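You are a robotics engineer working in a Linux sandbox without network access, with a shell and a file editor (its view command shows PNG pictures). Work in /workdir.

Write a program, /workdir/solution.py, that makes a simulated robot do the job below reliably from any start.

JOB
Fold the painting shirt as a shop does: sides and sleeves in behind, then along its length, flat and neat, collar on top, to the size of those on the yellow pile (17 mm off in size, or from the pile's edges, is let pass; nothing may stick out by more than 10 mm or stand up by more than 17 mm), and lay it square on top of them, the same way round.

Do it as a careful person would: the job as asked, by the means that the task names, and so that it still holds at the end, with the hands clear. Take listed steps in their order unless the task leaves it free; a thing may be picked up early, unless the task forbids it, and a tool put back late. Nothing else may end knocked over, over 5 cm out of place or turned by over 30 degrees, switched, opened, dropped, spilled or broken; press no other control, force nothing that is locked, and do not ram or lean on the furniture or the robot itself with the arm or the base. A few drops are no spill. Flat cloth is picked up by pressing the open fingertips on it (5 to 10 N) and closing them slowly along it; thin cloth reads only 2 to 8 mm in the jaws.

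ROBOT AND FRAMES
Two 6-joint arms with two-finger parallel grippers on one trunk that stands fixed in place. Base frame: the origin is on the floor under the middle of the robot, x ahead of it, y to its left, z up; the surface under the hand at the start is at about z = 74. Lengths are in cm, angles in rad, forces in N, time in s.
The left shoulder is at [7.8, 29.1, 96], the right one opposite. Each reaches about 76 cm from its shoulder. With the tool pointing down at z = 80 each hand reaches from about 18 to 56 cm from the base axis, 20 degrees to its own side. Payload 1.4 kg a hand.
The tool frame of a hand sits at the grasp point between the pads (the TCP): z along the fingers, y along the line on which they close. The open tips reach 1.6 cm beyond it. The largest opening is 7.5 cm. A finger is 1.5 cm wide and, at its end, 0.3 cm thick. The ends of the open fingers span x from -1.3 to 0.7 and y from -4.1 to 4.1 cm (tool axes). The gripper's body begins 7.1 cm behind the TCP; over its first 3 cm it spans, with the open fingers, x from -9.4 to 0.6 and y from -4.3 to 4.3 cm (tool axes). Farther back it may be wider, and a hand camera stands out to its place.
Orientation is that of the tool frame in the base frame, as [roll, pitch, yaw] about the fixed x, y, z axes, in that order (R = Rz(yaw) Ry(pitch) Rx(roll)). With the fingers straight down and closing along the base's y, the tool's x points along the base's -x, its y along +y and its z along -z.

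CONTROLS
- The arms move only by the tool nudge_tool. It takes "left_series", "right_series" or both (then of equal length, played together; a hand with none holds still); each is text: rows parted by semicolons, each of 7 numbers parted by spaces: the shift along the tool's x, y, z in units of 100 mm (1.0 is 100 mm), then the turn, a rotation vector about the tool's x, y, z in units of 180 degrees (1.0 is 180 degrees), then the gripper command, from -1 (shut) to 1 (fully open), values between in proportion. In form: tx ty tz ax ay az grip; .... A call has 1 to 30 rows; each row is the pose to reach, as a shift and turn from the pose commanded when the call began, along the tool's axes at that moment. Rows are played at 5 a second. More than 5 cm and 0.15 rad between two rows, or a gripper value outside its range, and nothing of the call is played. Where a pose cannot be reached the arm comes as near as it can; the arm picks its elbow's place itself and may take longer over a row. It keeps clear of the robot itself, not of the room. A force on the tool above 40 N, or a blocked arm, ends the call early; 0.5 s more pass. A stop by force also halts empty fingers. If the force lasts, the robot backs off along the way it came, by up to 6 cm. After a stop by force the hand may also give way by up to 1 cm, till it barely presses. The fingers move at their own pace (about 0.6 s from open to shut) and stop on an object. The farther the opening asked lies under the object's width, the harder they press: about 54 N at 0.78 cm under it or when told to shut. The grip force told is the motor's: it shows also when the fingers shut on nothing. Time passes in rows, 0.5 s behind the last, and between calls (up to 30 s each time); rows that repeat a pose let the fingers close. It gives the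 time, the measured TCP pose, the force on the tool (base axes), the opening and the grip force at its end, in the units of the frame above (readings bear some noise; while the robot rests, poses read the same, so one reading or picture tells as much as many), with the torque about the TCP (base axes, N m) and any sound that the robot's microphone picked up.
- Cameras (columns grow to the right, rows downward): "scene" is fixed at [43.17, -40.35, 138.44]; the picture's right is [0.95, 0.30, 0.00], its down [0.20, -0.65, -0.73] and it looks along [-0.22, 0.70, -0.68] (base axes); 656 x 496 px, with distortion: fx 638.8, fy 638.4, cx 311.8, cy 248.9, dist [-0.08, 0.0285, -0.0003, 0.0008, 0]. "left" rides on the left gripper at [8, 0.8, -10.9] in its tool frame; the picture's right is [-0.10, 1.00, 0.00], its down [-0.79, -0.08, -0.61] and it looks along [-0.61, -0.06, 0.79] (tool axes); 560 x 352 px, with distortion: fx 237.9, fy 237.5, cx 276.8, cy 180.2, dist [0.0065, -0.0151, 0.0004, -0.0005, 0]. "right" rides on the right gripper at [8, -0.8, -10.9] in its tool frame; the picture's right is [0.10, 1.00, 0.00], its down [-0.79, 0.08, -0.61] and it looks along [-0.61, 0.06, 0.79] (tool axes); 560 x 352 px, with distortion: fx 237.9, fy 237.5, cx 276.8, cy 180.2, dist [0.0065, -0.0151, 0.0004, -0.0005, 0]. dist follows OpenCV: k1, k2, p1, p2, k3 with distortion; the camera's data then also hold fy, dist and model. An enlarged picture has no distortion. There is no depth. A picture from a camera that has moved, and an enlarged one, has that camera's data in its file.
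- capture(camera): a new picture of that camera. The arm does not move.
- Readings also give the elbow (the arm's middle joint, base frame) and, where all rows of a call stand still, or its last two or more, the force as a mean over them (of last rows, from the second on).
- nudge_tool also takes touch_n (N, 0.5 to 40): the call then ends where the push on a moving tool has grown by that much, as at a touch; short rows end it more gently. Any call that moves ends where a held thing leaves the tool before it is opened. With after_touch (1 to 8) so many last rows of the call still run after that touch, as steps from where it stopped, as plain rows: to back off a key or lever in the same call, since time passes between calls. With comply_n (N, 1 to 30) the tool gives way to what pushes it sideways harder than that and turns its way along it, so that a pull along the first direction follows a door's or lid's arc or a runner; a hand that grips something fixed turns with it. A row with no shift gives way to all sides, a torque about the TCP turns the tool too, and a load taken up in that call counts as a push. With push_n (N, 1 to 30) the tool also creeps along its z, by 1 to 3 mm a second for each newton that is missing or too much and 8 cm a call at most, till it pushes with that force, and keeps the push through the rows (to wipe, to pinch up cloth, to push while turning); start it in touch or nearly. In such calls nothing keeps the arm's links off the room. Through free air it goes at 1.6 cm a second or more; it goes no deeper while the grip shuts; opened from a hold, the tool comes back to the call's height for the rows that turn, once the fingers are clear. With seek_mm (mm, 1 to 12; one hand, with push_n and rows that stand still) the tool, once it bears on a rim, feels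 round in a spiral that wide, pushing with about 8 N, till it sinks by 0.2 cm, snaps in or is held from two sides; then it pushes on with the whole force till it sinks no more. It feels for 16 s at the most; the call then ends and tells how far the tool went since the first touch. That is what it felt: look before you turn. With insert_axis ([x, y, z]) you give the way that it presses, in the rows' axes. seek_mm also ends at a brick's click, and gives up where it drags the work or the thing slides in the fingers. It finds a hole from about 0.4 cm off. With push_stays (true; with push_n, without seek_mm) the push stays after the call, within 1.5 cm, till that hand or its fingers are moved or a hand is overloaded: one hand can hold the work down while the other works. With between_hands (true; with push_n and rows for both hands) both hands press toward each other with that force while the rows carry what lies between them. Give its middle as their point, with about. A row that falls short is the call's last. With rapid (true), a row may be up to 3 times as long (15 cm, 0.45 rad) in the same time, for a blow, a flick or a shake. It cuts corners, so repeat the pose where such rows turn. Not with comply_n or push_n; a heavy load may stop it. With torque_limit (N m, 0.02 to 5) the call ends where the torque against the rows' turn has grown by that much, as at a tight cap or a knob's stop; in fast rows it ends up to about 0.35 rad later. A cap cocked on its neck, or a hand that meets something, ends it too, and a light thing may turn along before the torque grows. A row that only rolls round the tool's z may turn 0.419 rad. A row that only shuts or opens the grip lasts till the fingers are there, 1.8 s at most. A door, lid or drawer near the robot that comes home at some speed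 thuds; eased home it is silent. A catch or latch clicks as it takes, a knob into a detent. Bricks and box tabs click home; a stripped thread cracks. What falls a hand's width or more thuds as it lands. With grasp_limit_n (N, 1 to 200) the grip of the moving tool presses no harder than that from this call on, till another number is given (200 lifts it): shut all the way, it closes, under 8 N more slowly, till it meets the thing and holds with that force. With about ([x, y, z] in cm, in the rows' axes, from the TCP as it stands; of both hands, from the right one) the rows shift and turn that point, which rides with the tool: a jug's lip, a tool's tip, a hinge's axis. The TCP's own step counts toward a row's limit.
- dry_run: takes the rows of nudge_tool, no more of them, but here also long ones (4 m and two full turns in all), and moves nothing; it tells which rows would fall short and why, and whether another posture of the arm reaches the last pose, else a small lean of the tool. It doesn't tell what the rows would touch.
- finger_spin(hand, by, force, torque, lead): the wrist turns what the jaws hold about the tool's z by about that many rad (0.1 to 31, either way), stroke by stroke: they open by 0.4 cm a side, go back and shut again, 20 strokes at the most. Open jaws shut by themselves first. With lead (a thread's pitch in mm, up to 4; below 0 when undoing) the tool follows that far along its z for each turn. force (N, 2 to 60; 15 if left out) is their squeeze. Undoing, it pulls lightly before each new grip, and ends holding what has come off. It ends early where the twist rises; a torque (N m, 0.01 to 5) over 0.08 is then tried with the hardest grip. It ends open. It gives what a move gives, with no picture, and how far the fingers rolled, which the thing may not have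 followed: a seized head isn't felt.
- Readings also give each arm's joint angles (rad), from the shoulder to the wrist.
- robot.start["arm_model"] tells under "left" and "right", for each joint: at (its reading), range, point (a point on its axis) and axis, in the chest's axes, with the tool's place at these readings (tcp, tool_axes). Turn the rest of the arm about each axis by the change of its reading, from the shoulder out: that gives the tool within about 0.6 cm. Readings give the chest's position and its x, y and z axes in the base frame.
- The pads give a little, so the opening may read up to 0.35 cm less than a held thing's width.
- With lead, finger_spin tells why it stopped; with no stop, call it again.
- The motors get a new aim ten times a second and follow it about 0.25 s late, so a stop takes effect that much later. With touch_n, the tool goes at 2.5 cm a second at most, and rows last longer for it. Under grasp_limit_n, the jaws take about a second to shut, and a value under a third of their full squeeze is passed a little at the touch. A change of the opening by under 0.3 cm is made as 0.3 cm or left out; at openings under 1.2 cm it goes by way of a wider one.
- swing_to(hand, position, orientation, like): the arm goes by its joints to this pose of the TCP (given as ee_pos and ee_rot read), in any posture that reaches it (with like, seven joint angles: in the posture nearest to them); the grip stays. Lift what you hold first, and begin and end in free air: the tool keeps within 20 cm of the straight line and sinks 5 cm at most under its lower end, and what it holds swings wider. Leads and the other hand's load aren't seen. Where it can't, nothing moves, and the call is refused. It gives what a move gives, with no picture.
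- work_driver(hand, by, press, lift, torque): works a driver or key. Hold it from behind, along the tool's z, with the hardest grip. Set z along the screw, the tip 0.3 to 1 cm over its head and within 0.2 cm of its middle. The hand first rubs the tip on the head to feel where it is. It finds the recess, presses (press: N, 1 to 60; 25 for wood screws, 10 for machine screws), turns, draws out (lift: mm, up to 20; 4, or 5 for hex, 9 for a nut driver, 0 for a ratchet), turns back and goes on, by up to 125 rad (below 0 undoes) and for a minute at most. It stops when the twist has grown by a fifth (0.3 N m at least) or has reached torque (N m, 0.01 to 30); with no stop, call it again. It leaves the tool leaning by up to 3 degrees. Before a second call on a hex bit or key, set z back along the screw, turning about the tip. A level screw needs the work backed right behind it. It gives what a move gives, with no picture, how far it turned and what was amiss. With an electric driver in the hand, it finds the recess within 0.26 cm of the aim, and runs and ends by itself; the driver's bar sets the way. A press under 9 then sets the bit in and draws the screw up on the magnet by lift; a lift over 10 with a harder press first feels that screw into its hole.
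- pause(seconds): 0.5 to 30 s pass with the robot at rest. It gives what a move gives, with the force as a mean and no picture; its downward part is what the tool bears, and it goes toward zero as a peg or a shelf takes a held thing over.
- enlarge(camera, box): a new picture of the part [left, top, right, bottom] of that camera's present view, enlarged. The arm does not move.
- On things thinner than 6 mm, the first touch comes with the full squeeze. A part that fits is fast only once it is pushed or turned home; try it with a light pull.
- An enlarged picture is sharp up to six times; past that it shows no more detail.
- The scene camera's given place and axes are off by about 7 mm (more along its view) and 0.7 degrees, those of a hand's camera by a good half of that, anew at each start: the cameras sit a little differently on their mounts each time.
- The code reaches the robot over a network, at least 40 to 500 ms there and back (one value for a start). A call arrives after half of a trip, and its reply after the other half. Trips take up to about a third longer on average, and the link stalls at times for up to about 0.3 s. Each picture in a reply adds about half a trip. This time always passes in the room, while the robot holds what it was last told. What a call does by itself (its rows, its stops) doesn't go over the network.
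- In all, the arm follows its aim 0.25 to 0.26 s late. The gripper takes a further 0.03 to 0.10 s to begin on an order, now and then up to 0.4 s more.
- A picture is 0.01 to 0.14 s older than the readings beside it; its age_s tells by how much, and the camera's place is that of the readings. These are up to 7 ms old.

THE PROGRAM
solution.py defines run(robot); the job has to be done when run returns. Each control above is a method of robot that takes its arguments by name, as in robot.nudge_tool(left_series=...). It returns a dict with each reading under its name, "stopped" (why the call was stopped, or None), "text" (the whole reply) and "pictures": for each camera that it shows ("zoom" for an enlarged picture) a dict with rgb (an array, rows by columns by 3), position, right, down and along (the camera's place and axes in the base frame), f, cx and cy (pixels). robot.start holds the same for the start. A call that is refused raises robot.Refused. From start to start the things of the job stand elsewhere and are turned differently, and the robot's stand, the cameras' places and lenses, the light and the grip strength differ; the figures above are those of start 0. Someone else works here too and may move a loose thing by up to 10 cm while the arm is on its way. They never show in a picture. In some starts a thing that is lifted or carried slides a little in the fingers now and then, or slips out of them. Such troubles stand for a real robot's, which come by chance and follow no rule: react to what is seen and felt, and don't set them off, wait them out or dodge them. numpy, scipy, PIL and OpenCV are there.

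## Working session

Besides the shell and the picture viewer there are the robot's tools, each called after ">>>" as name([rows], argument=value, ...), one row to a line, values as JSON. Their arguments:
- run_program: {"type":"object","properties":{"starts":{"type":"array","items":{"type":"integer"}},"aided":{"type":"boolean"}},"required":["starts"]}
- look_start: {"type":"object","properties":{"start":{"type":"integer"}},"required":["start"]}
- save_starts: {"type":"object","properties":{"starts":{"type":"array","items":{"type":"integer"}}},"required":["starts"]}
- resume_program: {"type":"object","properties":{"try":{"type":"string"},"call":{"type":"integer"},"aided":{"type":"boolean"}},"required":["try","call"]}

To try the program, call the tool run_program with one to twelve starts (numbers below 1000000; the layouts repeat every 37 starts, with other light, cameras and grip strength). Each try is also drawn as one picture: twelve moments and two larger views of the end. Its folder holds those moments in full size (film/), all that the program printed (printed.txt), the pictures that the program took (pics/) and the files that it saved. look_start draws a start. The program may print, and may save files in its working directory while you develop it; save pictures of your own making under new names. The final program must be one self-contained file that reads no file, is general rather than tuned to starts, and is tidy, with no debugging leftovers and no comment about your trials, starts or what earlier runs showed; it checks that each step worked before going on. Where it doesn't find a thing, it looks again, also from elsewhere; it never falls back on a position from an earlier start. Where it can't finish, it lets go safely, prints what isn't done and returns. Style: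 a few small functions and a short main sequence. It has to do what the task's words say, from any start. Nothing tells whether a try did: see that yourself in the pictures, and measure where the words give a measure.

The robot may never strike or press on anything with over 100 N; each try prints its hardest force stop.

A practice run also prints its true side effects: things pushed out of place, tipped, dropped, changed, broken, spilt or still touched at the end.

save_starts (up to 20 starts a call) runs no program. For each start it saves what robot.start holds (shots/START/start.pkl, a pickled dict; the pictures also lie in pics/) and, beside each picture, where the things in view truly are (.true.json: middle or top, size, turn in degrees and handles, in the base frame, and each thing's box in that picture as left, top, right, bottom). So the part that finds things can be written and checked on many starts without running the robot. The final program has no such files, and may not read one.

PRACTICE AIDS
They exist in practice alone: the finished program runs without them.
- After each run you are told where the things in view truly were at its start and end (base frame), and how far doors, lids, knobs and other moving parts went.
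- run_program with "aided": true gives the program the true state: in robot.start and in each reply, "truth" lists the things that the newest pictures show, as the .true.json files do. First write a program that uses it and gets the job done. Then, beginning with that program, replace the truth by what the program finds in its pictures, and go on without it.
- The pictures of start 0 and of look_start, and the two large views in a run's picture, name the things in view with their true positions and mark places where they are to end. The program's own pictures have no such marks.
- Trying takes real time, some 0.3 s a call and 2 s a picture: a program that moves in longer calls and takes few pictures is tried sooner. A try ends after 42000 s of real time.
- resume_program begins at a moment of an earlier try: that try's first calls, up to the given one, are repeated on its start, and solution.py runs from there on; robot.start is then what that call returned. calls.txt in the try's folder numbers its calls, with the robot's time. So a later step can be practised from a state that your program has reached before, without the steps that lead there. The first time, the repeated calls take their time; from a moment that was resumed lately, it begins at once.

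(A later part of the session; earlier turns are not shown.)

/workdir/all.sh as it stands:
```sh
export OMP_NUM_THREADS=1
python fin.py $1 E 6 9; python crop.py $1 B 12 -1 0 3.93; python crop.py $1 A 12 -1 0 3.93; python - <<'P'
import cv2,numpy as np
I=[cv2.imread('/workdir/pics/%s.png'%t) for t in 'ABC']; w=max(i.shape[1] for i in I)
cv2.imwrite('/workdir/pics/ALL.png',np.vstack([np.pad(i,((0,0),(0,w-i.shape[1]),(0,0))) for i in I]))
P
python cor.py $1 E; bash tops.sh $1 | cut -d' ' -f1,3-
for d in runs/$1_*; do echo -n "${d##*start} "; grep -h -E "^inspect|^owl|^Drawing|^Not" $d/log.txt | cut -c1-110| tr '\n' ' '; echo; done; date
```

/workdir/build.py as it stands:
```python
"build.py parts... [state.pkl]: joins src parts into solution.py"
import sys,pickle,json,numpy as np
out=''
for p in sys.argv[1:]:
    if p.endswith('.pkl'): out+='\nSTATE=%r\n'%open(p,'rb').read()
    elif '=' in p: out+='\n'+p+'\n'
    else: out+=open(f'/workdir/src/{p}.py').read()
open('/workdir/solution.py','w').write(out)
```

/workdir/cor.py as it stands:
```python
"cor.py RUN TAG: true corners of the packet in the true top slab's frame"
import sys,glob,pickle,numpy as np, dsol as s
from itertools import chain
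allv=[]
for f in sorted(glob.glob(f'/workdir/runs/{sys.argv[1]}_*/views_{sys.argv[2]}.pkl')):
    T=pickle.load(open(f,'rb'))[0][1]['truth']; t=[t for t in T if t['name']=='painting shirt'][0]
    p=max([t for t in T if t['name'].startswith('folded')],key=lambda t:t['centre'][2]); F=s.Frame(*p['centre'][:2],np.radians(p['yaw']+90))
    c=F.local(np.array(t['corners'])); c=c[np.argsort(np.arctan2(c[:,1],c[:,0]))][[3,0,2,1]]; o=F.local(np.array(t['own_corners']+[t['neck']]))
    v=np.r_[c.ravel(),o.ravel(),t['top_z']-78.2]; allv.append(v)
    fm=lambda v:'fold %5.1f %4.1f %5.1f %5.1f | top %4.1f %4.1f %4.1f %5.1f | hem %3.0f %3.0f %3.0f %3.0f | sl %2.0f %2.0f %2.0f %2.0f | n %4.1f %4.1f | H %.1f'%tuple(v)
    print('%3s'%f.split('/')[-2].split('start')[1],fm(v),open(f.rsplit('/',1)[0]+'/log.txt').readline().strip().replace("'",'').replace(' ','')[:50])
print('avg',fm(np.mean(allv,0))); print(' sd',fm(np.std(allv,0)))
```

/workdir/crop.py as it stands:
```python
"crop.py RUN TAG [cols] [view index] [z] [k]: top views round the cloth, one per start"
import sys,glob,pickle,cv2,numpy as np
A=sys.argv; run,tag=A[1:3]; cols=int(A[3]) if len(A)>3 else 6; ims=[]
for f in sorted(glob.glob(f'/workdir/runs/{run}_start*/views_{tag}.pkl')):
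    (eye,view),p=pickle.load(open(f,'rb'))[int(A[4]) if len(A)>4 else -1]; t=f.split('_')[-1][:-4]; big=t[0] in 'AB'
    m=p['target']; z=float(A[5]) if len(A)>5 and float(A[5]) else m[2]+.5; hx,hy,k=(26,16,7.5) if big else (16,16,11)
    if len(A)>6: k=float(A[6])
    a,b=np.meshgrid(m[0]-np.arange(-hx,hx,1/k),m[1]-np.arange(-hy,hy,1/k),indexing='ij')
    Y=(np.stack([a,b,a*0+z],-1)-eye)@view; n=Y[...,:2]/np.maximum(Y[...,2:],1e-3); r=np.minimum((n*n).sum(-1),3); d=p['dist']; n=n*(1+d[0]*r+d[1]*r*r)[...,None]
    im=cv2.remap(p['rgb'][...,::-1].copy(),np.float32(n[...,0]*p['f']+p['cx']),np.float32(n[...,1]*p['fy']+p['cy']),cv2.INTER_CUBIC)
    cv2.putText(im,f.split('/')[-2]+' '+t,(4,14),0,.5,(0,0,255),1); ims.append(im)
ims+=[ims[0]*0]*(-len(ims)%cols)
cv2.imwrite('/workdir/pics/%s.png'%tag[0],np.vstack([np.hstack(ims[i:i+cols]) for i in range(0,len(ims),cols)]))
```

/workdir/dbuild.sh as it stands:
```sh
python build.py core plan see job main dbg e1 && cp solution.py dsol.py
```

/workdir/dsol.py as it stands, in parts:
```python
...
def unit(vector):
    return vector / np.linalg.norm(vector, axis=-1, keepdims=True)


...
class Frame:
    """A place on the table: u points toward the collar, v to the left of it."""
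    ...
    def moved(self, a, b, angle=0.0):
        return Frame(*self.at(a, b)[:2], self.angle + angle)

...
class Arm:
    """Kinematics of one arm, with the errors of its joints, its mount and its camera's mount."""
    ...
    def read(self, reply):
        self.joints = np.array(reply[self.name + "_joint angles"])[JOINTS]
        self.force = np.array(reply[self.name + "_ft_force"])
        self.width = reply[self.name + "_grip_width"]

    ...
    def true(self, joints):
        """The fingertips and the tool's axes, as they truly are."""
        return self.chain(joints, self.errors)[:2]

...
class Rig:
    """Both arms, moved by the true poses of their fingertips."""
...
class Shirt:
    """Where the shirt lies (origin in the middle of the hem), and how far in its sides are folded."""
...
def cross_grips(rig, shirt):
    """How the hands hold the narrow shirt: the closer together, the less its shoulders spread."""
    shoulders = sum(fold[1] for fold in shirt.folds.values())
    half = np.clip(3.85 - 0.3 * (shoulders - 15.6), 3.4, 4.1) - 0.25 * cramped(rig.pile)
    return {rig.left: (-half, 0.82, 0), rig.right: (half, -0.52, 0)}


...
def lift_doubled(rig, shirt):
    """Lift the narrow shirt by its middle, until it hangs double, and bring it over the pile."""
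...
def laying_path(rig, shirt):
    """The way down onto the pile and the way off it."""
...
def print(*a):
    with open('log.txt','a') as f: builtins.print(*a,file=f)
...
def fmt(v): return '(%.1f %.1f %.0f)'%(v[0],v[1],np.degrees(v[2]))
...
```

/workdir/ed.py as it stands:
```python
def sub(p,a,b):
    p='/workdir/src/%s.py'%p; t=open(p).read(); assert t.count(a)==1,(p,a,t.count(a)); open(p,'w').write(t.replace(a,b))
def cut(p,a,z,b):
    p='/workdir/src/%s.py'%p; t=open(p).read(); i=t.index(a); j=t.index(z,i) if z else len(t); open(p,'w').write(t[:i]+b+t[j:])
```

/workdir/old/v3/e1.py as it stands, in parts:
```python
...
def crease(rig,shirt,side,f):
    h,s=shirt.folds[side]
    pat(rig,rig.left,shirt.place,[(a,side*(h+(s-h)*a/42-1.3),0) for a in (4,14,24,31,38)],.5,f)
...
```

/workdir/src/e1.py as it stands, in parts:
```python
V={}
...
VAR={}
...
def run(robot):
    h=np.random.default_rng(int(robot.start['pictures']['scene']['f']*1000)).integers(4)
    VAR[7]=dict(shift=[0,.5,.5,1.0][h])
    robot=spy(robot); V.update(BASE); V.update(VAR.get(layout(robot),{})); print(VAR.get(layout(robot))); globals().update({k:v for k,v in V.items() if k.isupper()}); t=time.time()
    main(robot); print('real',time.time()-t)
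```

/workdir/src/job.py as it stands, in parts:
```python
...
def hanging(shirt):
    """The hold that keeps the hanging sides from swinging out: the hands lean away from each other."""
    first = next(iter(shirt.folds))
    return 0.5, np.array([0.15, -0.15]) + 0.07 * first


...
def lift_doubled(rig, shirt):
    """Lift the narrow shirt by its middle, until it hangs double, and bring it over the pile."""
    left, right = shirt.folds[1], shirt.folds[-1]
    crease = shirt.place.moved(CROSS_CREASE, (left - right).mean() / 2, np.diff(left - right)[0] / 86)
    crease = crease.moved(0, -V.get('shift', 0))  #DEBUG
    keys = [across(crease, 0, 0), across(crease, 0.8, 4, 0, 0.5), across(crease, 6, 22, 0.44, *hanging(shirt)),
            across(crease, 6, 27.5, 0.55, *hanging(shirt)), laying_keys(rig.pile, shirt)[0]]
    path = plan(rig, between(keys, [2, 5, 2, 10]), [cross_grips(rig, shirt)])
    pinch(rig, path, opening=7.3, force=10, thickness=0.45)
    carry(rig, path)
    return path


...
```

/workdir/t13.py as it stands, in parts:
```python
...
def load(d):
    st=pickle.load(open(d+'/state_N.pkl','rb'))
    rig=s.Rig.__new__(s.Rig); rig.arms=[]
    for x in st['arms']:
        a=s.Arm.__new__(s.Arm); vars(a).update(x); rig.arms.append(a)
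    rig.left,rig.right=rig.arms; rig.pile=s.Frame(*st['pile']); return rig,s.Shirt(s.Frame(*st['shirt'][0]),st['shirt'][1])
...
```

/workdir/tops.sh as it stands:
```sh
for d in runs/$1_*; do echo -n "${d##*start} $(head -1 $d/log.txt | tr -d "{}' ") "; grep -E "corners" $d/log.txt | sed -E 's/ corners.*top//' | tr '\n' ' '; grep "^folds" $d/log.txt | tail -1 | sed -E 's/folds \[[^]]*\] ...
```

>>> run_program(starts=[488,525,562,599,636,673,710,747,784,821,858,895], aided=true)

```text
start 488: the program ran to its end; ended at 216 s after 139 calls; force stops 0; side effects: none; picture: runs/045_start488/film.png
truly, at the start (base frame, cm): painting shirt middle [44.4, 13.0, 74.2], its own corners (two of the hem, then the upper outer ends) [[22.4, 31.1, 74.2], [20.2, -2.1, 74.2], [54.2, -13.0, 74.3], [57.5, 37.4, 74.3]], the middle of its top edge [64.6, 11.6, 74.2], 100% lying open; folded painting shirt middle [32.8, -21.8, 77.1], turned -91.0 degrees; folded painting shirt middle [33.8, -21.6, 75.0], turned -94.0 degrees
truly, at the end (base frame, cm): painting shirt middle [31.8, -21.1, 79.4], its own corners (two of the hem, then the upper outer ends) [[40.5, -21.1, 78.7], [40.4, -22.0, 78.6], [35.3, -21.1, 79.2], [36.3, -25.8, 79.6]], the middle of its top edge [43.5, -21.8, 78.3], 25% lying open; folded painting shirt middle [32.8, -21.8, 77.1], turned -91.0 degrees; folded painting shirt middle [33.8, -21.6, 75.0], turned -94.0 degrees

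start 525: the program ran to its end; ended at 209 s after 143 calls; force stops 0; side effects: none; picture: runs/045_start525/film.png
truly, at the start (base frame, cm): painting shirt middle [44.4, 13.0, 74.2], its own corners (two of the hem, then the upper outer ends) [[22.4, 31.1, 74.2], [20.2, -2.1, 74.2], [54.2, -13.0, 74.3], [57.5, 37.4, 74.3]], the middle of its top edge [64.6, 11.6, 74.2], 100% lying open; folded painting shirt middle [32.8, -21.8, 77.1], turned -91.0 degrees; folded painting shirt middle [33.8, -21.6, 75.0], turned -94.0 degrees
truly, at the end (base frame, cm): painting shirt middle [32.1, -21.3, 79.4], its own corners (two of the hem, then the upper outer ends) [[40.5, -16.9, 79.6], [41.1, -22.7, 78.6], [34.9, -22.7, 80.3], [34.1, -26.5, 79.4]], the middle of its top edge [43.5, -22.2, 78.3], 27% lying open; folded painting shirt middle [32.8, -21.8, 77.1], turned -91.0 degrees; folded painting shirt middle [33.8, -21.6, 75.0], turned -94.0 degrees

start 562: the program ran to its end; ended at 230 s after 140 calls; force stops 0; side effects: none; picture: runs/045_start562/film.png
truly, at the start (base frame, cm): painting shirt middle [44.4, 13.0, 74.2], its own corners (two of the hem, then the upper outer ends) [[22.4, 31.1, 74.2], [20.2, -2.1, 74.2], [54.2, -13.0, 74.3], [57.5, 37.4, 74.3]], the middle of its top edge [64.7, 11.6, 74.2], 100% lying open; folded painting shirt middle [32.8, -21.8, 77.1], turned -91.0 degrees; folded painting shirt middle [33.8, -21.7, 75.0], turned -94.0 degrees
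truly, at the end (base frame, cm): painting shirt middle [32.0, -21.5, 79.6], its own corners (two of the hem, then the upper outer ends) [[39.7, -20.2, 78.6], [40.3, -23.8, 78.5], [33.8, -19.2, 79.0], [36.6, -25.0, 80.2]], the middle of its top edge [42.8, -22.0, 78.3], 25% lying open; folded painting shirt middle [32.8, -21.8, 77.1], turned -91.0 degrees; folded painting shirt middle [33.8, -21.7, 75.0], turned -94.0 degrees

start 599: the program ran to its end; ended at 240 s after 138 calls; force stops 0; side effects: none; picture: runs/045_start599/film.png
truly, at the start (base frame, cm): painting shirt middle [44.4, 13.0, 74.2], its own corners (two of the hem, then the upper outer ends) [[22.4, 31.1, 74.2], [20.2, -2.1, 74.2], [54.2, -13.0, 74.3], [57.5, 37.4, 74.3]], the middle of its top edge [64.7, 11.6, 74.2], 100% lying open; folded painting shirt middle [32.8, -21.8, 77.1], turned -91.0 degrees; folded painting shirt middle [33.8, -21.7, 75.0], turned -94.0 degrees
truly, at the end (base frame, cm): painting shirt middle [31.9, -21.0, 79.5], its own corners (two of the hem, then the upper outer ends) [[40.6, -20.4, 78.5], [40.3, -23.6, 78.6], [32.0, -21.2, 80.6], [36.2, -20.1, 79.7]], the middle of its top edge [43.5, -21.4, 78.3], 27% lying open; folded painting shirt middle [32.8, -21.8, 77.1], turned -91.0 degrees; folded painting shirt middle [33.8, -21.7, 75.0], turned -94.0 degrees

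start 636: the program ran to its end; ended at 240 s after 146 calls; force stops 0; side effects: none; picture: runs/045_start636/film.png
truly, at the start (base frame, cm): painting shirt middle [44.4, 13.0, 74.2], its own corners (two of the hem, then the upper outer ends) [[22.4, 31.1, 74.2], [20.2, -2.1, 74.2], [54.2, -13.0, 74.3], [57.5, 37.4, 74.3]], the middle of its top edge [64.6, 11.6, 74.2], 100% lying open; folded painting shirt middle [32.8, -21.8, 77.1], turned -91.0 degrees; folded painting shirt middle [33.8, -21.6, 75.0], turned -94.0 degrees
truly, at the end (base frame, cm): painting shirt middle [32.1, -21.3, 79.3], its own corners (two of the hem, then the upper outer ends) [[41.8, -19.6, 78.8], [41.4, -26.0, 78.6], [36.1, -21.1, 78.7], [36.7, -26.2, 79.5]], the middle of its top edge [43.4, -19.8, 78.4], 27% lying open; folded painting shirt middle [32.8, -21.8, 77.1], turned -91.0 degrees; folded painting shirt middle [33.8, -21.6, 75.0], turned -94.0 degrees

start 673: the program ran to its end; ended at 207 s after 139 calls; force stops 0; side effects: none; picture: runs/045_start673/film.png
truly, at the start (base frame, cm): painting shirt middle [44.4, 13.0, 74.2], its own corners (two of the hem, then the upper outer ends) [[22.4, 31.1, 74.2], [20.2, -2.1, 74.2], [54.2, -13.0, 74.3], [57.5, 37.4, 74.3]], the middle of its top edge [64.6, 11.6, 74.2], 100% lying open; folded painting shirt middle [32.8, -21.8, 77.1], turned -91.0 degrees; folded painting shirt middle [33.8, -21.6, 75.0], turned -94.0 degrees
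truly, at the end (base frame, cm): painting shirt middle [32.0, -21.5, 79.3], its own corners (two of the hem, then the upper outer ends) [[40.6, -21.2, 78.8], [41.6, -22.8, 78.6], [35.5, -18.0, 79.1], [36.0, -27.7, 79.7]], the middle of its top edge [43.5, -22.6, 78.3], 26% lying open; folded painting shirt middle [32.8, -21.8, 77.1], turned -91.0 degrees; folded painting shirt middle [33.8, -21.6, 75.0], turned -94.0 degrees

start 710: the program ran to its end; ended at 269 s after 139 calls; force stops 0; side effects: none; picture: runs/045_start710/film.png
truly, at the start (base frame, cm): painting shirt middle [44.4, 13.0, 74.2], its own corners (two of the hem, then the upper outer ends) [[22.4, 31.1, 74.2], [20.2, -2.1, 74.2], [54.2, -13.0, 74.3], [57.5, 37.4, 74.3]], the middle of its top edge [64.6, 11.6, 74.2], 100% lying open; folded painting shirt middle [32.8, -21.8, 77.1], turned -91.0 degrees; folded painting shirt middle [33.8, -21.6, 75.0], turned -94.0 degrees
truly, at the end (base frame, cm): painting shirt middle [32.2, -21.0, 79.4], its own corners (two of the hem, then the upper outer ends) [[40.6, -18.2, 78.3], [41.1, -23.6, 78.5], [35.5, -22.0, 78.9], [34.3, -26.2, 80.2]], the middle of its top edge [44.0, -21.7, 78.2], 27% lying open; folded painting shirt middle [32.8, -21.8, 77.1], turned -91.0 degrees; folded painting shirt middle [33.8, -21.6, 75.0], turned -94.0 degrees

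start 747: the program ran to its end; ended at 237 s after 140 calls; force stops 0; side effects: none; picture: runs/045_start747/film.png
truly, at the start (base frame, cm): painting shirt middle [44.4, 13.0, 74.2], its own corners (two of the hem, then the upper outer ends) [[22.4, 31.1, 74.2], [20.2, -2.1, 74.2], [54.2, -13.0, 74.3], [57.5, 37.4, 74.3]], the middle of its top edge [64.6, 11.6, 74.2], 100% lying open; folded painting shirt middle [32.8, -21.8, 77.1], turned -91.0 degrees; folded painting shirt middle [33.8, -21.6, 75.0], turned -94.0 degrees
truly, at the end (base frame, cm): painting shirt middle [32.5, -21.1, 79.4], its own corners (two of the hem, then the upper outer ends) [[42.4, -19.0, 78.6], [41.7, -26.1, 78.3], [35.9, -19.9, 79.1], [35.3, -23.8, 79.4]], the middle of its top edge [43.5, -21.9, 78.3], 25% lying open; folded painting shirt middle [32.8, -21.8, 77.1], turned -91.0 degrees; folded painting shirt middle [33.8, -21.6, 75.0], turned -94.0 degrees

start 784: the program ran to its end; ended at 246 s after 148 calls; force stops 0; side effects: none; picture: runs/045_start784/film.png
truly, at the start (base frame, cm): painting shirt middle [44.4, 13.0, 74.2], its own corners (two of the hem, then the upper outer ends) [[22.4, 31.1, 74.2], [20.2, -2.1, 74.2], [54.2, -13.0, 74.3], [57.5, 37.4, 74.3]], the middle of its top edge [64.6, 11.6, 74.2], 100% lying open; folded painting shirt middle [32.8, -21.8, 77.1], turned -91.0 degrees; folded painting shirt middle [33.8, -21.6, 75.0], turned -94.0 degrees
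truly, at the end (base frame, cm): painting shirt middle [32.0, -21.3, 79.4], its own corners (two of the hem, then the upper outer ends) [[40.2, -19.7, 78.3], [42.1, -25.1, 78.4], [35.5, -20.6, 79.0], [35.0, -28.0, 79.5]], the middle of its top edge [43.4, -21.4, 78.3], 25% lying open; folded painting shirt middle [32.8, -21.8, 77.1], turned -91.0 degrees; folded painting shirt middle [33.8, -21.6, 75.0], turned -94.0 degrees

start 821: the program ran to its end; ended at 256 s after 152 calls; force stops 0; side effects: none; picture: runs/045_start821/film.png
truly, at the start (base frame, cm): painting shirt middle [44.4, 13.0, 74.2], its own corners (two of the hem, then the upper outer ends) [[22.4, 31.1, 74.2], [20.2, -2.1, 74.2], [54.2, -13.0, 74.3], [57.5, 37.4, 74.3]], the middle of its top edge [64.6, 11.6, 74.2], 100% lying open; folded painting shirt middle [32.8, -21.8, 77.1], turned -91.0 degrees; folded painting shirt middle [33.8, -21.6, 75.0], turned -94.0 degrees
truly, at the end (base frame, cm): painting shirt middle [31.9, -22.5, 79.6], its own corners (two of the hem, then the upper outer ends) [[39.4, -23.2, 78.4], [41.2, -28.0, 78.4], [34.6, -18.6, 78.6], [35.6, -26.9, 80.2]], the middle of its top edge [43.8, -22.2, 78.3], 26% lying open; folded painting shirt middle [32.8, -21.8, 77.1], turned -91.0 degrees; folded painting shirt middle [33.8, -21.6, 75.0], turned -94.0 degrees

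start 858: the program ran to its end; ended at 287 s after 143 calls; force stops 0; side effects: none; picture: runs/045_start858/film.png
truly, at the start (base frame, cm): painting shirt middle [44.4, 13.0, 74.2], its own corners (two of the hem, then the upper outer ends) [[22.4, 31.1, 74.2], [20.2, -2.1, 74.2], [54.2, -13.0, 74.3], [57.5, 37.4, 74.3]], the middle of its top edge [64.6, 11.6, 74.2], 100% lying open; folded painting shirt middle [32.8, -21.8, 77.1], turned -91.0 degrees; folded painting shirt middle [33.8, -21.6, 75.0], turned -94.0 degrees
truly, at the end (base frame, cm): painting shirt middle [31.7, -21.1, 79.4], its own corners (two of the hem, then the upper outer ends) [[40.8, -19.1, 78.6], [40.8, -21.7, 78.6], [32.7, -27.0, 80.2], [36.0, -24.5, 80.0]], the middle of its top edge [43.5, -21.1, 78.3], 27% lying open; folded painting shirt middle [32.8, -21.8, 77.1], turned -91.0 degrees; folded painting shirt middle [33.8, -21.6, 75.0], turned -94.0 degrees

start 895: the program ran to its end; ended at 257 s after 146 calls; force stops 0; side effects: none; picture: runs/045_start895/film.png
truly, at the start (base frame, cm): painting shirt middle [44.4, 13.0, 74.2], its own corners (two of the hem, then the upper outer ends) [[22.4, 31.1, 74.2], [20.2, -2.1, 74.2], [54.2, -13.0, 74.3], [57.5, 37.4, 74.3]], the middle of its top edge [64.7, 11.6, 74.2], 100% lying open; folded painting shirt middle [32.8, -21.8, 77.1], turned -91.0 degrees; folded painting shirt middle [33.8, -21.7, 75.0], turned -94.0 degrees
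truly, at the end (base frame, cm): painting shirt middle [33.0, -20.8, 79.2], its own corners (two of the hem, then the upper outer ends) [[42.5, -17.5, 78.9], [42.8, -26.5, 78.6], [33.8, -18.5, 78.7], [39.1, -24.1, 78.9]], the middle of its top edge [43.6, -21.7, 78.4], 28% lying open; folded painting shirt middle [32.8, -21.8, 77.1], turned -91.0 degrees; folded painting shirt middle [33.8, -21.7, 75.0], turned -94.0 degrees
```

```bash
cd /workdir && bash all.sh 045; grep -h "The pile with" runs/045_*/log.txt
```

```text
488 fold -11.0  8.6 -10.8  -6.6 | top 10.4  9.2  9.6  -7.8 | hem   8   1   8  -0 | sl  2  1  4 -4 | n 10.7  0.2 | H 3.3 {shift:0.5}
525 fold -10.2  8.5  -9.6  -7.6 | top 11.2  7.7  9.1  -8.9 | hem   8   5   8  -1 | sl  2 -1  1 -5 | n 10.7 -0.2 | H 3.7 {shift:0.5}
562 fold -10.7  8.1 -10.1  -6.9 | top 11.8  7.6 10.5  -7.7 | hem   7   2   8  -2 | sl  1  3  4 -3 | n 10.0 -0.0 | H 3.6 {shift:0.5}
599 fold -10.1  9.7 -10.4  -6.5 | top 10.1  9.7  9.0  -7.9 | hem   8   2   8  -2 | sl -1  1  3  2 | n 10.7  0.6 | H 3.8 {shift:0.5}
636 fold -10.3  8.7 -10.7  -6.9 | top 10.0 10.1  8.6  -8.8 | hem   9   2   9  -4 | sl  3  1  4 -4 | n 10.6  2.2 | H 3.1 {shift:0.5}
673 fold -10.3  8.8 -10.3  -6.8 | top 10.9  8.5  8.7  -9.4 | hem   8   1   9  -1 | sl  3  4  3 -6 | n 10.7 -0.6 | H 3.6 {shift:0.5}
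710 fold -10.4  9.3  -9.3  -7.7 | top 11.6  8.3  9.6  -7.6 | hem   8   4   8  -2 | sl  3 -0  2 -4 | n 11.2  0.3 | H 3.8 {shift:0.5}
747 fold  -9.4  9.0  -9.0  -6.6 | top 10.9  9.0 11.2  -5.5 | hem  10   3   9  -4 | sl  3  2  3 -2 | n 10.7  0.1 | H 3.7 {shift:0.5}
784 fold -10.3  8.8  -9.9  -6.8 | top 11.1  8.6  8.4  -8.3 | hem   7   2   9  -3 | sl  3  1  2 -6 | n 10.6  0.6 | H 3.8 {shift:0.5}
821 fold -10.4  8.4  -9.3  -6.0 | top  9.5  8.7  9.4  -8.1 | hem   7  -1   9  -6 | sl  2  3  3 -5 | n 11.0 -0.2 | H 5.2 {shift:0.5}
858 fold -10.9  9.0 -10.0  -7.3 | top 11.0  8.9  9.0  -8.0 | hem   8   3   8   0 | sl -0 -5  3 -3 | n 10.7  0.9 | H 3.8 {shift:0.5}
895 fold  -9.5  9.8  -9.7  -6.9 | top 10.2 11.3  9.4  -8.6 | hem  10   4  10  -5 | sl  1  3  6 -2 | n 10.8  0.3 | H 2.8 {shift:0.5}
avg fold -10.3  8.9  -9.9  -6.9 | top 10.7  9.0  9.4  -8.1 | hem   8   2   8  -2 | sl  2  1  3 -4 | n 10.7  0.3 | H 3.7
 sd fold   0.5  0.5   0.5   0.5 | top  0.6  1.0  0.8   0.9 | hem   1   2   1   2 | sl  1  2  1  2 | n  0.3  0.7 | H 0.6
488 A 75.8 B 76.5 C 82.5 E 81.5 [-1, 1] [7.5 8.9 8.  7.4]  left 0.72  right 0.67  
525 A 76.2 B 76.9 C 82.0 E 81.9 [-1, 1] [9.8 8.9 6.5 7.3]  left 0.62  right 0.66  
562 A 76.0 B 76.7 C 82.8 E 81.8 [-1, 1] [8.1 8.5 8.6 6.9]  left 0.84  right 0.67  
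599 A 76.0 B 77.2 C 83.4 E 82.0 [-1, 1] [9.9 8.5 6.4 8. ]  left 0.69  right 0.74  
636 A 76.1 B 76.8 C 82.4 E 81.3 [-1, 1] [6.9 8.4 9.6 6.2]  left 0.66  right 0.84  
673 A 75.8 B 76.6 C 82.1 E 81.8 [-1, 1] [7.5 8.2 8.3 6.9]  left 0.63  right 0.66  
710 A 76.0 B 76.7 C 82.4 E 82.0 [-1, 1] [8.8 8.2 7.4 7.3]  left 0.64  right 0.73  
747 A 75.9 B 76.8 C 82.6 E 81.9 [-1, 1] [10.5  7.4  6.4  7.9]  left 0.60  right 0.70  
784 A 76.1 B 76.9 C 82.4 E 82.0 [-1, 1] [9.6 8.3 6.7 7.3]  left 0.63  right 0.66  
821 A 76.2 B 78.6 C 83.6 E 83.4 [-1, 1] [6.9 8.1 9.  7.3]  left 0.41  right 0.82  
858 A 76.0 B 77.1 C 82.5 E 82.0 [-1, 1] [9.6 9.  7.  7.3]  left 0.86  right 0.73  
895 A 75.8 B 77.2 C 81.5 E 81.0 [-1, 1] [9.3 8.3 8.1 6.4]  left 0.63  right 0.66  Not done: folding the shirt onto the pile; the shirt reaches too far over the pile's edges. 
488 owl [-0.1  0.1  1.4] owl [0.5 0.7 1.5] 
525 owl [-0.5  0.   1.4] owl [-0.   0.8  1.7] 
562 owl [-0.6  0.1  1.4] owl [1.5 1.4 1.6] 
599 owl [-0.2  0.3  1.4] owl [1.7 1.3 1.7] 
636 owl [-0.5  0.2  1.5] owl [-0.5  1.8  1.7] owl [-0.6  0.3  1.6] owl [-1.1  1.6  1.5] owl [-0.5  0.4  1.5] 
673 owl [-0.3  0.1  1.4] owl [0.3 0.8 1.6] 
710 owl [-0.3  0.3  1.5] owl [0.9 1.  1.4] 
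747 owl [-0.3  0.2  1.5] owl [-0.1  1.2  1.7] 
784 owl [-0.3  0.1  1.5] owl [0.  1.5 1.7] owl [-0.1  0.3  1.5] owl [0.2 1.4 1.6] 
821 owl [-0.3  0.1  1.4] owl [0.6 2.  1.5] owl [-0.3  0.1  1.4] owl [0.5 1.7 1.3] owl [-0.4  0.2  1.4] 
858 owl [0.  0.2 1.4] owl [0.8 1.4 1.5] owl [0.1 0.2 1.4] owl [0.5 1.  1.3] 
895 owl [0.  0.4 1.4] owl [0.9 1.9 1.5] owl [-0.   0.7  1.4] owl [0.5 1.5 1.5] owl [-0.1  0.6  1.4] Not done: folding the shirt onto the pile; the shirt reaches too far over the pile's edges. 
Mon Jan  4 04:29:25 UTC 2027
The pile with the shirt on it measures 23.3 by 18.4 cm.
The pile with the shirt on it measures 23.0 by 19.5 cm.
The pile with the shirt on it measures 23.4 by 18.1 cm.
The pile with the shirt on it measures 22.8 by 19.2 cm.
The pile with the shirt on it measures 22.4 by 19.5 cm.
The pile with the shirt on it measures 23.1 by 19.0 cm.
The pile with the shirt on it measures 23.3 by 19.0 cm.
The pile with the shirt on it measures 22.8 by 18.9 cm.
The pile with the shirt on it measures 23.0 by 18.5 cm.
The pile with the shirt on it measures 22.6 by 18.7 cm.
The pile with the shirt on it measures 23.4 by 19.1 cm.
The pile with the shirt on it measures 22.0 by 20.8 cm.
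```

View /workdir/pics/ALL.png

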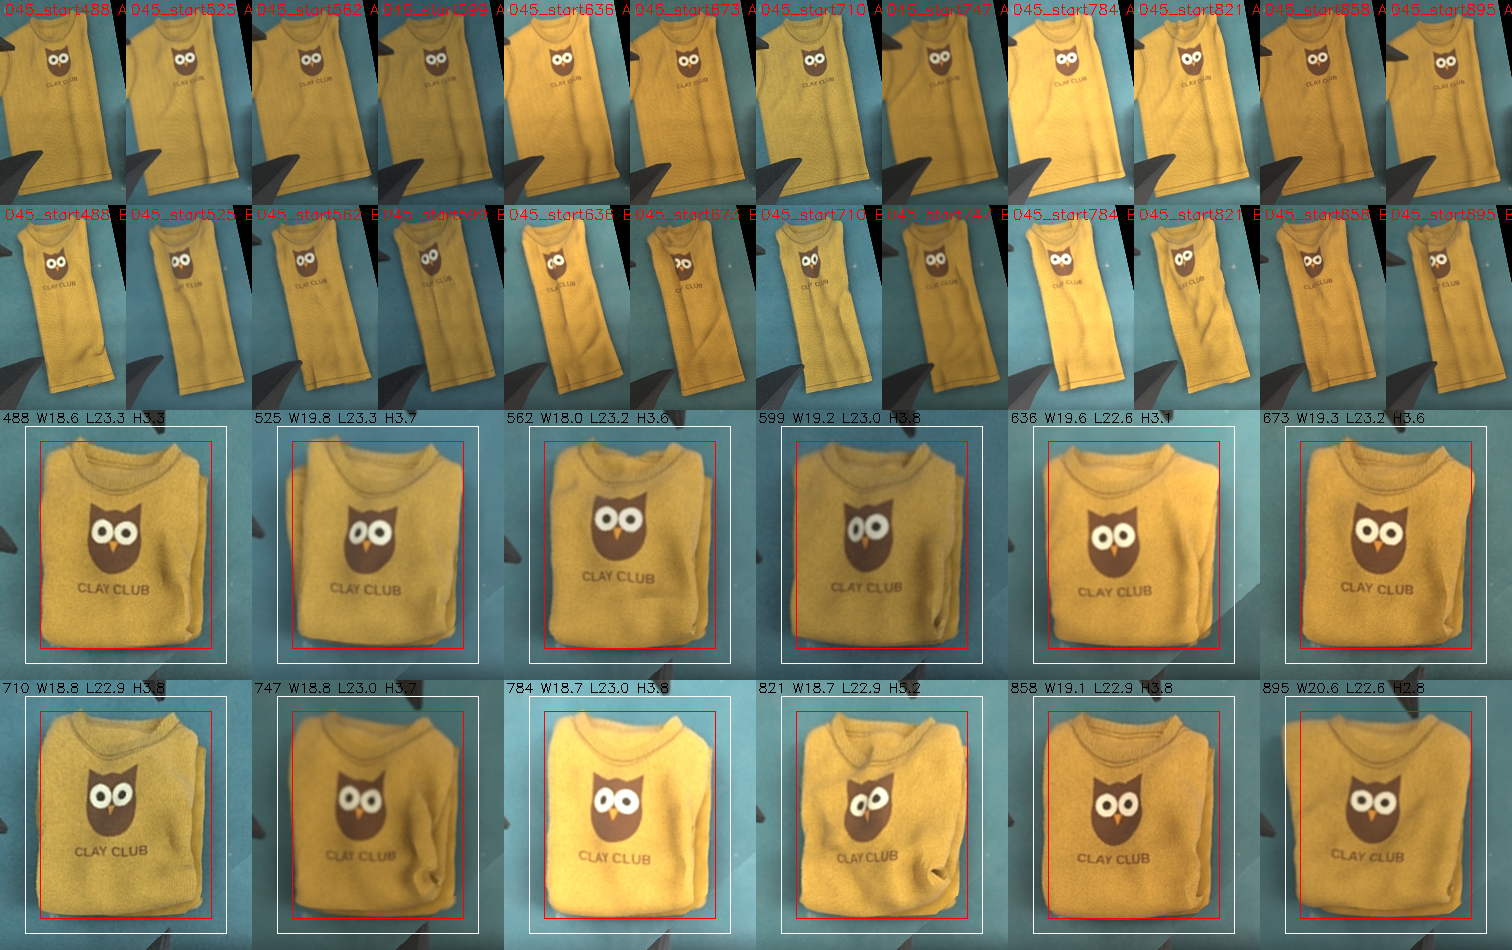

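```bash
cd /workdir && cat lean.py; cat runs/045_start747/log.txt | cut -c1-200 | tail -32
```

```text
import sys,glob,pickle,cv2,numpy as np,re,subprocess
import dsol as s
from multiprocessing import Pool
s.print=lambda *a:None
def one(l):
    n=l.split()[0]; d='/workdir/runs/'+n.replace('_','_start')
    st=pickle.load(open(d+'/state_N.pkl','rb')); rig=s.Rig.__new__(s.Rig); rig.arms=[]
    for x in st['arms']:
        a=s.Arm.__new__(s.Arm); vars(a).update(x); rig.arms.append(a)
    rig.left,rig.right=rig.arms; rig.pile=s.Frame(*st['pile']); sh=s.Shirt(s.Frame(*st['shirt'][0]),st['shirt'][1])
    cg=l.split()[4]; s.V.update(s.BASE); s.V['cg']=4 if cg=='None' else float(cg)
    got=[]; s.pinch=lambda *a:None; s.carry=lambda r,p:got.append(p)
    s.lift_doubled(rig,sh); down,away=s.laying_path(rig,sh); p=got[0]
    def lean(P):
        (a,A),(b,B)=[arm.true(P[arm]) for arm in rig.arms]; v=s.unit(a-b)
        return np.degrees([-np.arcsin(A[:,2]@v),np.arcsin(B[:,2]@v),np.arcsin(A[:,1]@v),np.arcsin(B[:,1]@v)])
    L=np.array([lean(q) for q in (p[0],p[9],p[-1],down[9],down[-1])])
    return n+' cg %-4s'%cg+' L'+' '.join('%3.0f'%x for x in L[:,0])+'  R'+' '.join('%3.0f'%x for x in L[:,1])+'  yL'+' '.join('%3.0f'%x for x in L[:,2])+'  yR'+' '.join('%3.0f'%x for x in L[:,3])+' '+l[l.index(' sh '):]
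lines=subprocess.run(['python','reg.py']+sys.argv[1:],capture_output=True,text=True).stdout.strip().split('\n')
with Pool(4) as P: print('\n'.join(P.map(one,lines)))
pile P (32.3 -21.9 -2) miss 0.20 err (-0.5 -0.1 -1) lower (1.0 0.2 -3)
pile P (32.3 -22.1 -1) miss 0.12 err (-0.5 -0.3 0) lower (1.0 0.2 -3)
plan 3 1.4 1.8 6 1.3 gap 2.7
changed 0
press left 8.00 -0.1 11.7 right 8.00 0.0 7.3
STOP stopped in row 5 (left hand): the held thing left the tool; the commanded pose is now the  [(0.45, [-1.4, 0.4, 3.8]), (0.5, [1.4, 2.0, 2.9])]
shut 77.8 left 0.30 [-0.3  0.2 -0.2] right 0.50 [ 0.  -0.2  0.1]
held [(0.28, [-0.1, 0.1, -0.0]), (0.33, [0.3, -0.1, -0.2])]
folds [21.9 -1.8] 11.6 [-1] [8.  8.3] eyes [33.8  0.1] [-1.  -0.3  0.   0.3]
A corners [[1.3, 16.6], [1.8, -0.7], [35.0, 2.3], [35.3, 24.9], [43.8, 0.6]] top 75.9
plan 2 1.3 1.4 9 1.1 gap 3.0
changed 0
press left 8.00 0.0 10.3 right 8.00 0.0 6.4
shut 121.4 left 0.40 [-0.3  0.1  0. ] right 0.50 [-0.1 -0.2  0. ]
held [(0.4, [-0.3, -0.1, -0.2]), (0.45, [0.5, 0.3, 0.1])]
folds [22.2  3.9] 9.1 [-1, 1] [10.5  7.4  6.4  7.9] eyes [32.8  0. ] [-1.8 -0.4  0.2  0.7]
B corners [[0.5, -1.4], [0.1, -4.9], [33.1, 1.7], [33.9, -2.0], [42.5, -0.1]] top 76.8
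pile N (32.4 -22.0 -1) miss 0.12 err (-0.4 -0.2 0) lower (1.0 0.2 -3)
N ends at 146.5
plan 1 0.0 0.5 12 0.4 gap 7.1
plan 1 1.2 1.2 0 0.0 gap 2.3
changed 0
press left 10.00 0.0 13.0 right 10.00 -0.1 11.1
shut 159.9 left 0.60 [-0.3  0.2  0. ] right 0.70 [-0.3 -0.2 -0.2]
held [(0.53, [-0.2, -0.3, 0.2]), (0.7, [-0.1, 0.0, -0.1])]
owl [-0.3  0.2  1.5]
owl [-0.1  1.2  1.7]
C corners [[8.4, 3.1], [9.2, -4.0], [3.4, 2.2], [2.6, -1.8], [9.7, -0.1]] top 82.6
plan 1 0.0 0.0 14 0.0 gap False
The pile with the shirt on it measures 22.8 by 18.9 cm.
E corners [[10.0, 3.2], [9.4, -3.9], [3.5, 2.2], [3.0, -1.7], [11.1, 0.3]] top 81.9
real 1908.8075218200684
```

```bash
cd /workdir && cat > lean2.py <<'E'
import sys,glob,pickle,cv2,numpy as np,re,subprocess
import dsol as s
from multiprocessing import Pool
s.print=lambda *a:None
def one(d):
    st=pickle.load(open(d+'/state_N.pkl','rb')); rig=s.Rig.__new__(s.Rig); rig.arms=[]; rig.trunk_room=3
    for x in st['arms']:
        a=s.Arm.__new__(s.Arm); vars(a).update(x); rig.arms.append(a)
    rig.left,rig.right=rig.arms; rig.pile=s.Frame(*st['pile']); sh=s.Shirt(s.Frame(*st['shirt'][0]),st['shirt'][1])
    got=[]; s.pinch=lambda *a,**k:None; s.carry=lambda r,p:got.append(p)
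    s.lift_doubled(rig,sh); down,away=s.laying_path(rig,sh); p=got[0]
    def lean(P):
        (a,A),(b,B)=[arm.true(P[arm]) for arm in rig.arms]; v=s.unit(a-b)
        return np.degrees([-np.arcsin(A[:,2]@v),np.arcsin(B[:,2]@v),np.arcsin(A[:,1]@v),np.arcsin(B[:,1]@v)])
    L=np.array([lean(q) for q in (p[0],p[9],p[-1],down[9],down[-1])])
    log=open(d+'/log.txt').read(); H=float(re.findall(r'E corners.*top ([\d.]+)',log)[-1])-78.2
    return d.split('/')[-1]+' %2d'%next(iter(sh.folds))+s.fmt(st['pile'])+' L'+' '.join('%3.0f'%x for x in L[:,0])+'  R'+' '.join('%3.0f'%x for x in L[:,1])+'  yL'+' '.join('%3.0f'%x for x in L[:,2])+'  yR'+' '.join('%3.0f'%x for x in L[:,3])+' H%.1f'%H+' half %.1f'%s.cross_grips(rig,sh)[rig.right][0]
with Pool(4) as P: print('\n'.join(P.map(one,sorted(d for r in sys.argv[1:] for d in glob.glob('/workdir/runs/%s*'%r)))))
E
OMP_NUM_THREADS=1 python lean2.py 044 045
```

```text
044_start1109  1(39.9 -31.7 18) L 46  60  62  60  51  R 29  34  33  35  36  yL -1   0  -0  -0  -1  yR  4  -0  -1   0   0 H3.1 half 3.9
044_start1112  1(30.1 -34.2 8) L 46  60  60  59  51  R 29  34  34  34  32  yL -1   0   0  -0  -1  yR  1  -0  -0   0  -0 H3.0 half 3.7
044_start1113  1(38.3 -33.7 7) L 46  60  62  59  49  R 29  34  34  34  34  yL  1   0   0  -0   1  yR  4  -0  -0   0   0 H3.2 half 3.5
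044_start1114 -1(34.9 -23.0 19) L 46  52  52  51  42  R 29  42  42  42  39  yL  0   0   0  -0  -4  yR  0  -0  -0   0   0 H3.3 half 4.1
044_start1115  1(43.3 -30.7 8) L 46  60  64  59  49  R 29  34  34  34  34  yL -1   0   1  -0  -1  yR -0  -0  -0   0  -0 H3.2 half 4.0
044_start1117 -1(32.3 -21.9 -1) L 46  52  52  51  51  R 28  42  42  42  34  yL  1   0   0  -0   0  yR -1  -0  -0   0   5 H3.8 half 3.5
044_start1118  1(37.5 -30.6 7) L 46  60  60  59  49  R 29  34  34  34  34  yL -1   0   0  -0  -1  yR -0  -0  -0   0  -0 H3.3 half 3.7
044_start1119  1(31.5 -27.1 7) L 46  60  60  59  49  R 29  34  34  34  36  yL  0   0   0  -0  -0  yR  0  -0  -0   0   0 H3.0 half 3.9
044_start1120  1(36.7 -31.7 5) L 46  60  60  59  47  R 29  34  34  34  32  yL  0   0   0  -0   0  yR  0  -0  -0   0   0 H3.0 half 4.0
044_start1121  1(48.1 -23.5 9) L 46  60  61  59  45  R 29  34  33  34  29  yL -0   0   0  -0  -0  yR  4  -0  -0   0   0 H2.7 half 4.1
044_start468  1(29.0 -34.4 8) L 46  60  60  59  49  R 29  34  34  34  32  yL -0   0   0  -0  -4  yR -0  -0  -0   0   0 H3.1 half 3.7
044_start470  1(30.1 -33.0 7) L 46  60  60  59  48  R 29  34  34  34  33  yL  0   0   0  -0  -4  yR  2  -0  -0   0   0 H3.1 half 3.9
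045_start488 -1(32.3 -22.1 -1) L 46  52  52  51  50  R 29  42  42  42  35  yL  1   0   0  -0  -0  yR -0  -0  -0   0   4 H3.3 half 3.5
045_start525 -1(32.4 -22.0 -1) L 46  52  52  51  48  R 21  42  42  42  36  yL  1   0   0  -0  -1  yR 10  -0  -0   0   4 H3.7 half 3.5
045_start562 -1(32.3 -22.1 -1) L 46  52  52  51  49  R 19  42  42  42  32  yL  0   0   0  -0   0  yR  0  -0  -0   0   4 H3.6 half 3.8
045_start599 -1(32.3 -21.9 -1) L 46  52  52  51  51  R 21  42  42  42  34  yL  1   0   0  -0   0  yR  0  -0  -0   0   5 H3.8 half 3.4
045_start636 -1(32.3 -21.9 -1) L 46  52  52  51  49  R 20  42  42  42  33  yL  1   0   0  -0  -0  yR  0  -0  -0   0   3 H3.1 half 4.0
045_start673 -1(32.2 -22.1 -1) L 46  52  52  51  49  R 29  42  42  42  34  yL  1   0   0  -0  -0  yR -0  -0  -0   0   4 H3.6 half 3.8
045_start710 -1(32.3 -21.9 -1) L 46  52  52  51  50  R 23  42  42  42  33  yL  1   0   0  -0  -0  yR -1  -0  -0   0   4 H3.8 half 3.7
045_start747 -1(32.4 -22.0 -1) L 46  52  52  51  50  R 27  42  42  42  33  yL  1   0   0  -0  -0  yR -1  -0  -0   0   4 H3.7 half 3.8
045_start784 -1(32.4 -22.0 -1) L 46  52  52  51  48  R 22  42  42  42  34  yL  1   0   0  -0  -0  yR -0  -0  -0   0   4 H3.8 half 3.7
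045_start821 -1(32.4 -22.0 -0) L 46  52  52  51  49  R 29  42  42  42  34  yL -1   0   0  -0  -0  yR  0  -0  -0   0   4 H5.2 half 3.8
045_start858 -1(32.3 -21.8 -1) L 46  52  52  51  51  R 28  42  42  42  34  yL  1   0   0  -0  -0  yR -1  -0  -0   0   5 H3.8 half 3.5
045_start895 -1(32.4 -22.1 -1) L 46  52  52  51  48  R 26  42  42  42  34  yL  1   0   0  -0  -1  yR -1  -0  -0   0   5 H2.8 half 4.0
```

```bash
cd /workdir && python - <<'E'
from ed import *
sub('job',"""    crease = crease.moved(0, -V.get('shift', 0))  #DEBUG
""","")
sub('job',"""    return 0.5, np.array([0.15, -0.15]) + 0.07 * first
""","""    if 'leans' in V: return 0.5, np.array(V['leans'])  #DEBUG
    return 0.5, np.array([0.15, -0.15]) + 0.07 * first
""")
sub('e1',"""    h=np.random.default_rng(int(robot.start['pictures']['scene']['f']*1000)).integers(4)
    VAR[7]=dict(shift=[0,.5,.5,1.0][h])
""","""    h=np.random.default_rng(int(robot.start['pictures']['scene']['rgb'].sum())).integers(2)
    VAR[7]=dict(leans=[(.15,-.05),(.12,-.13)][h])
""")
E
bash dbuild.sh; OMP_NUM_THREADS=1 python mock.py 7; python -c "print([37*k+7 for k in range(100,112)])"
```

```text
 7 travel via left [-0.52 -0.32  2.11  1.25  0.83  1.4 ] [-0.46  0.3   2.43  0.37  0.61  1.7 ] | 1.4/1.7@6 g2 | 0.9/1.4@9 g5 | 0.0/0.6@12 g7 | 0.7/0.7@0 g4 | 0.0/0.0@11 | [3707, 3744, 3781, 3818, 3855, 3892, 3929, 3966, 4003, 4040, 4077, 4114]
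```

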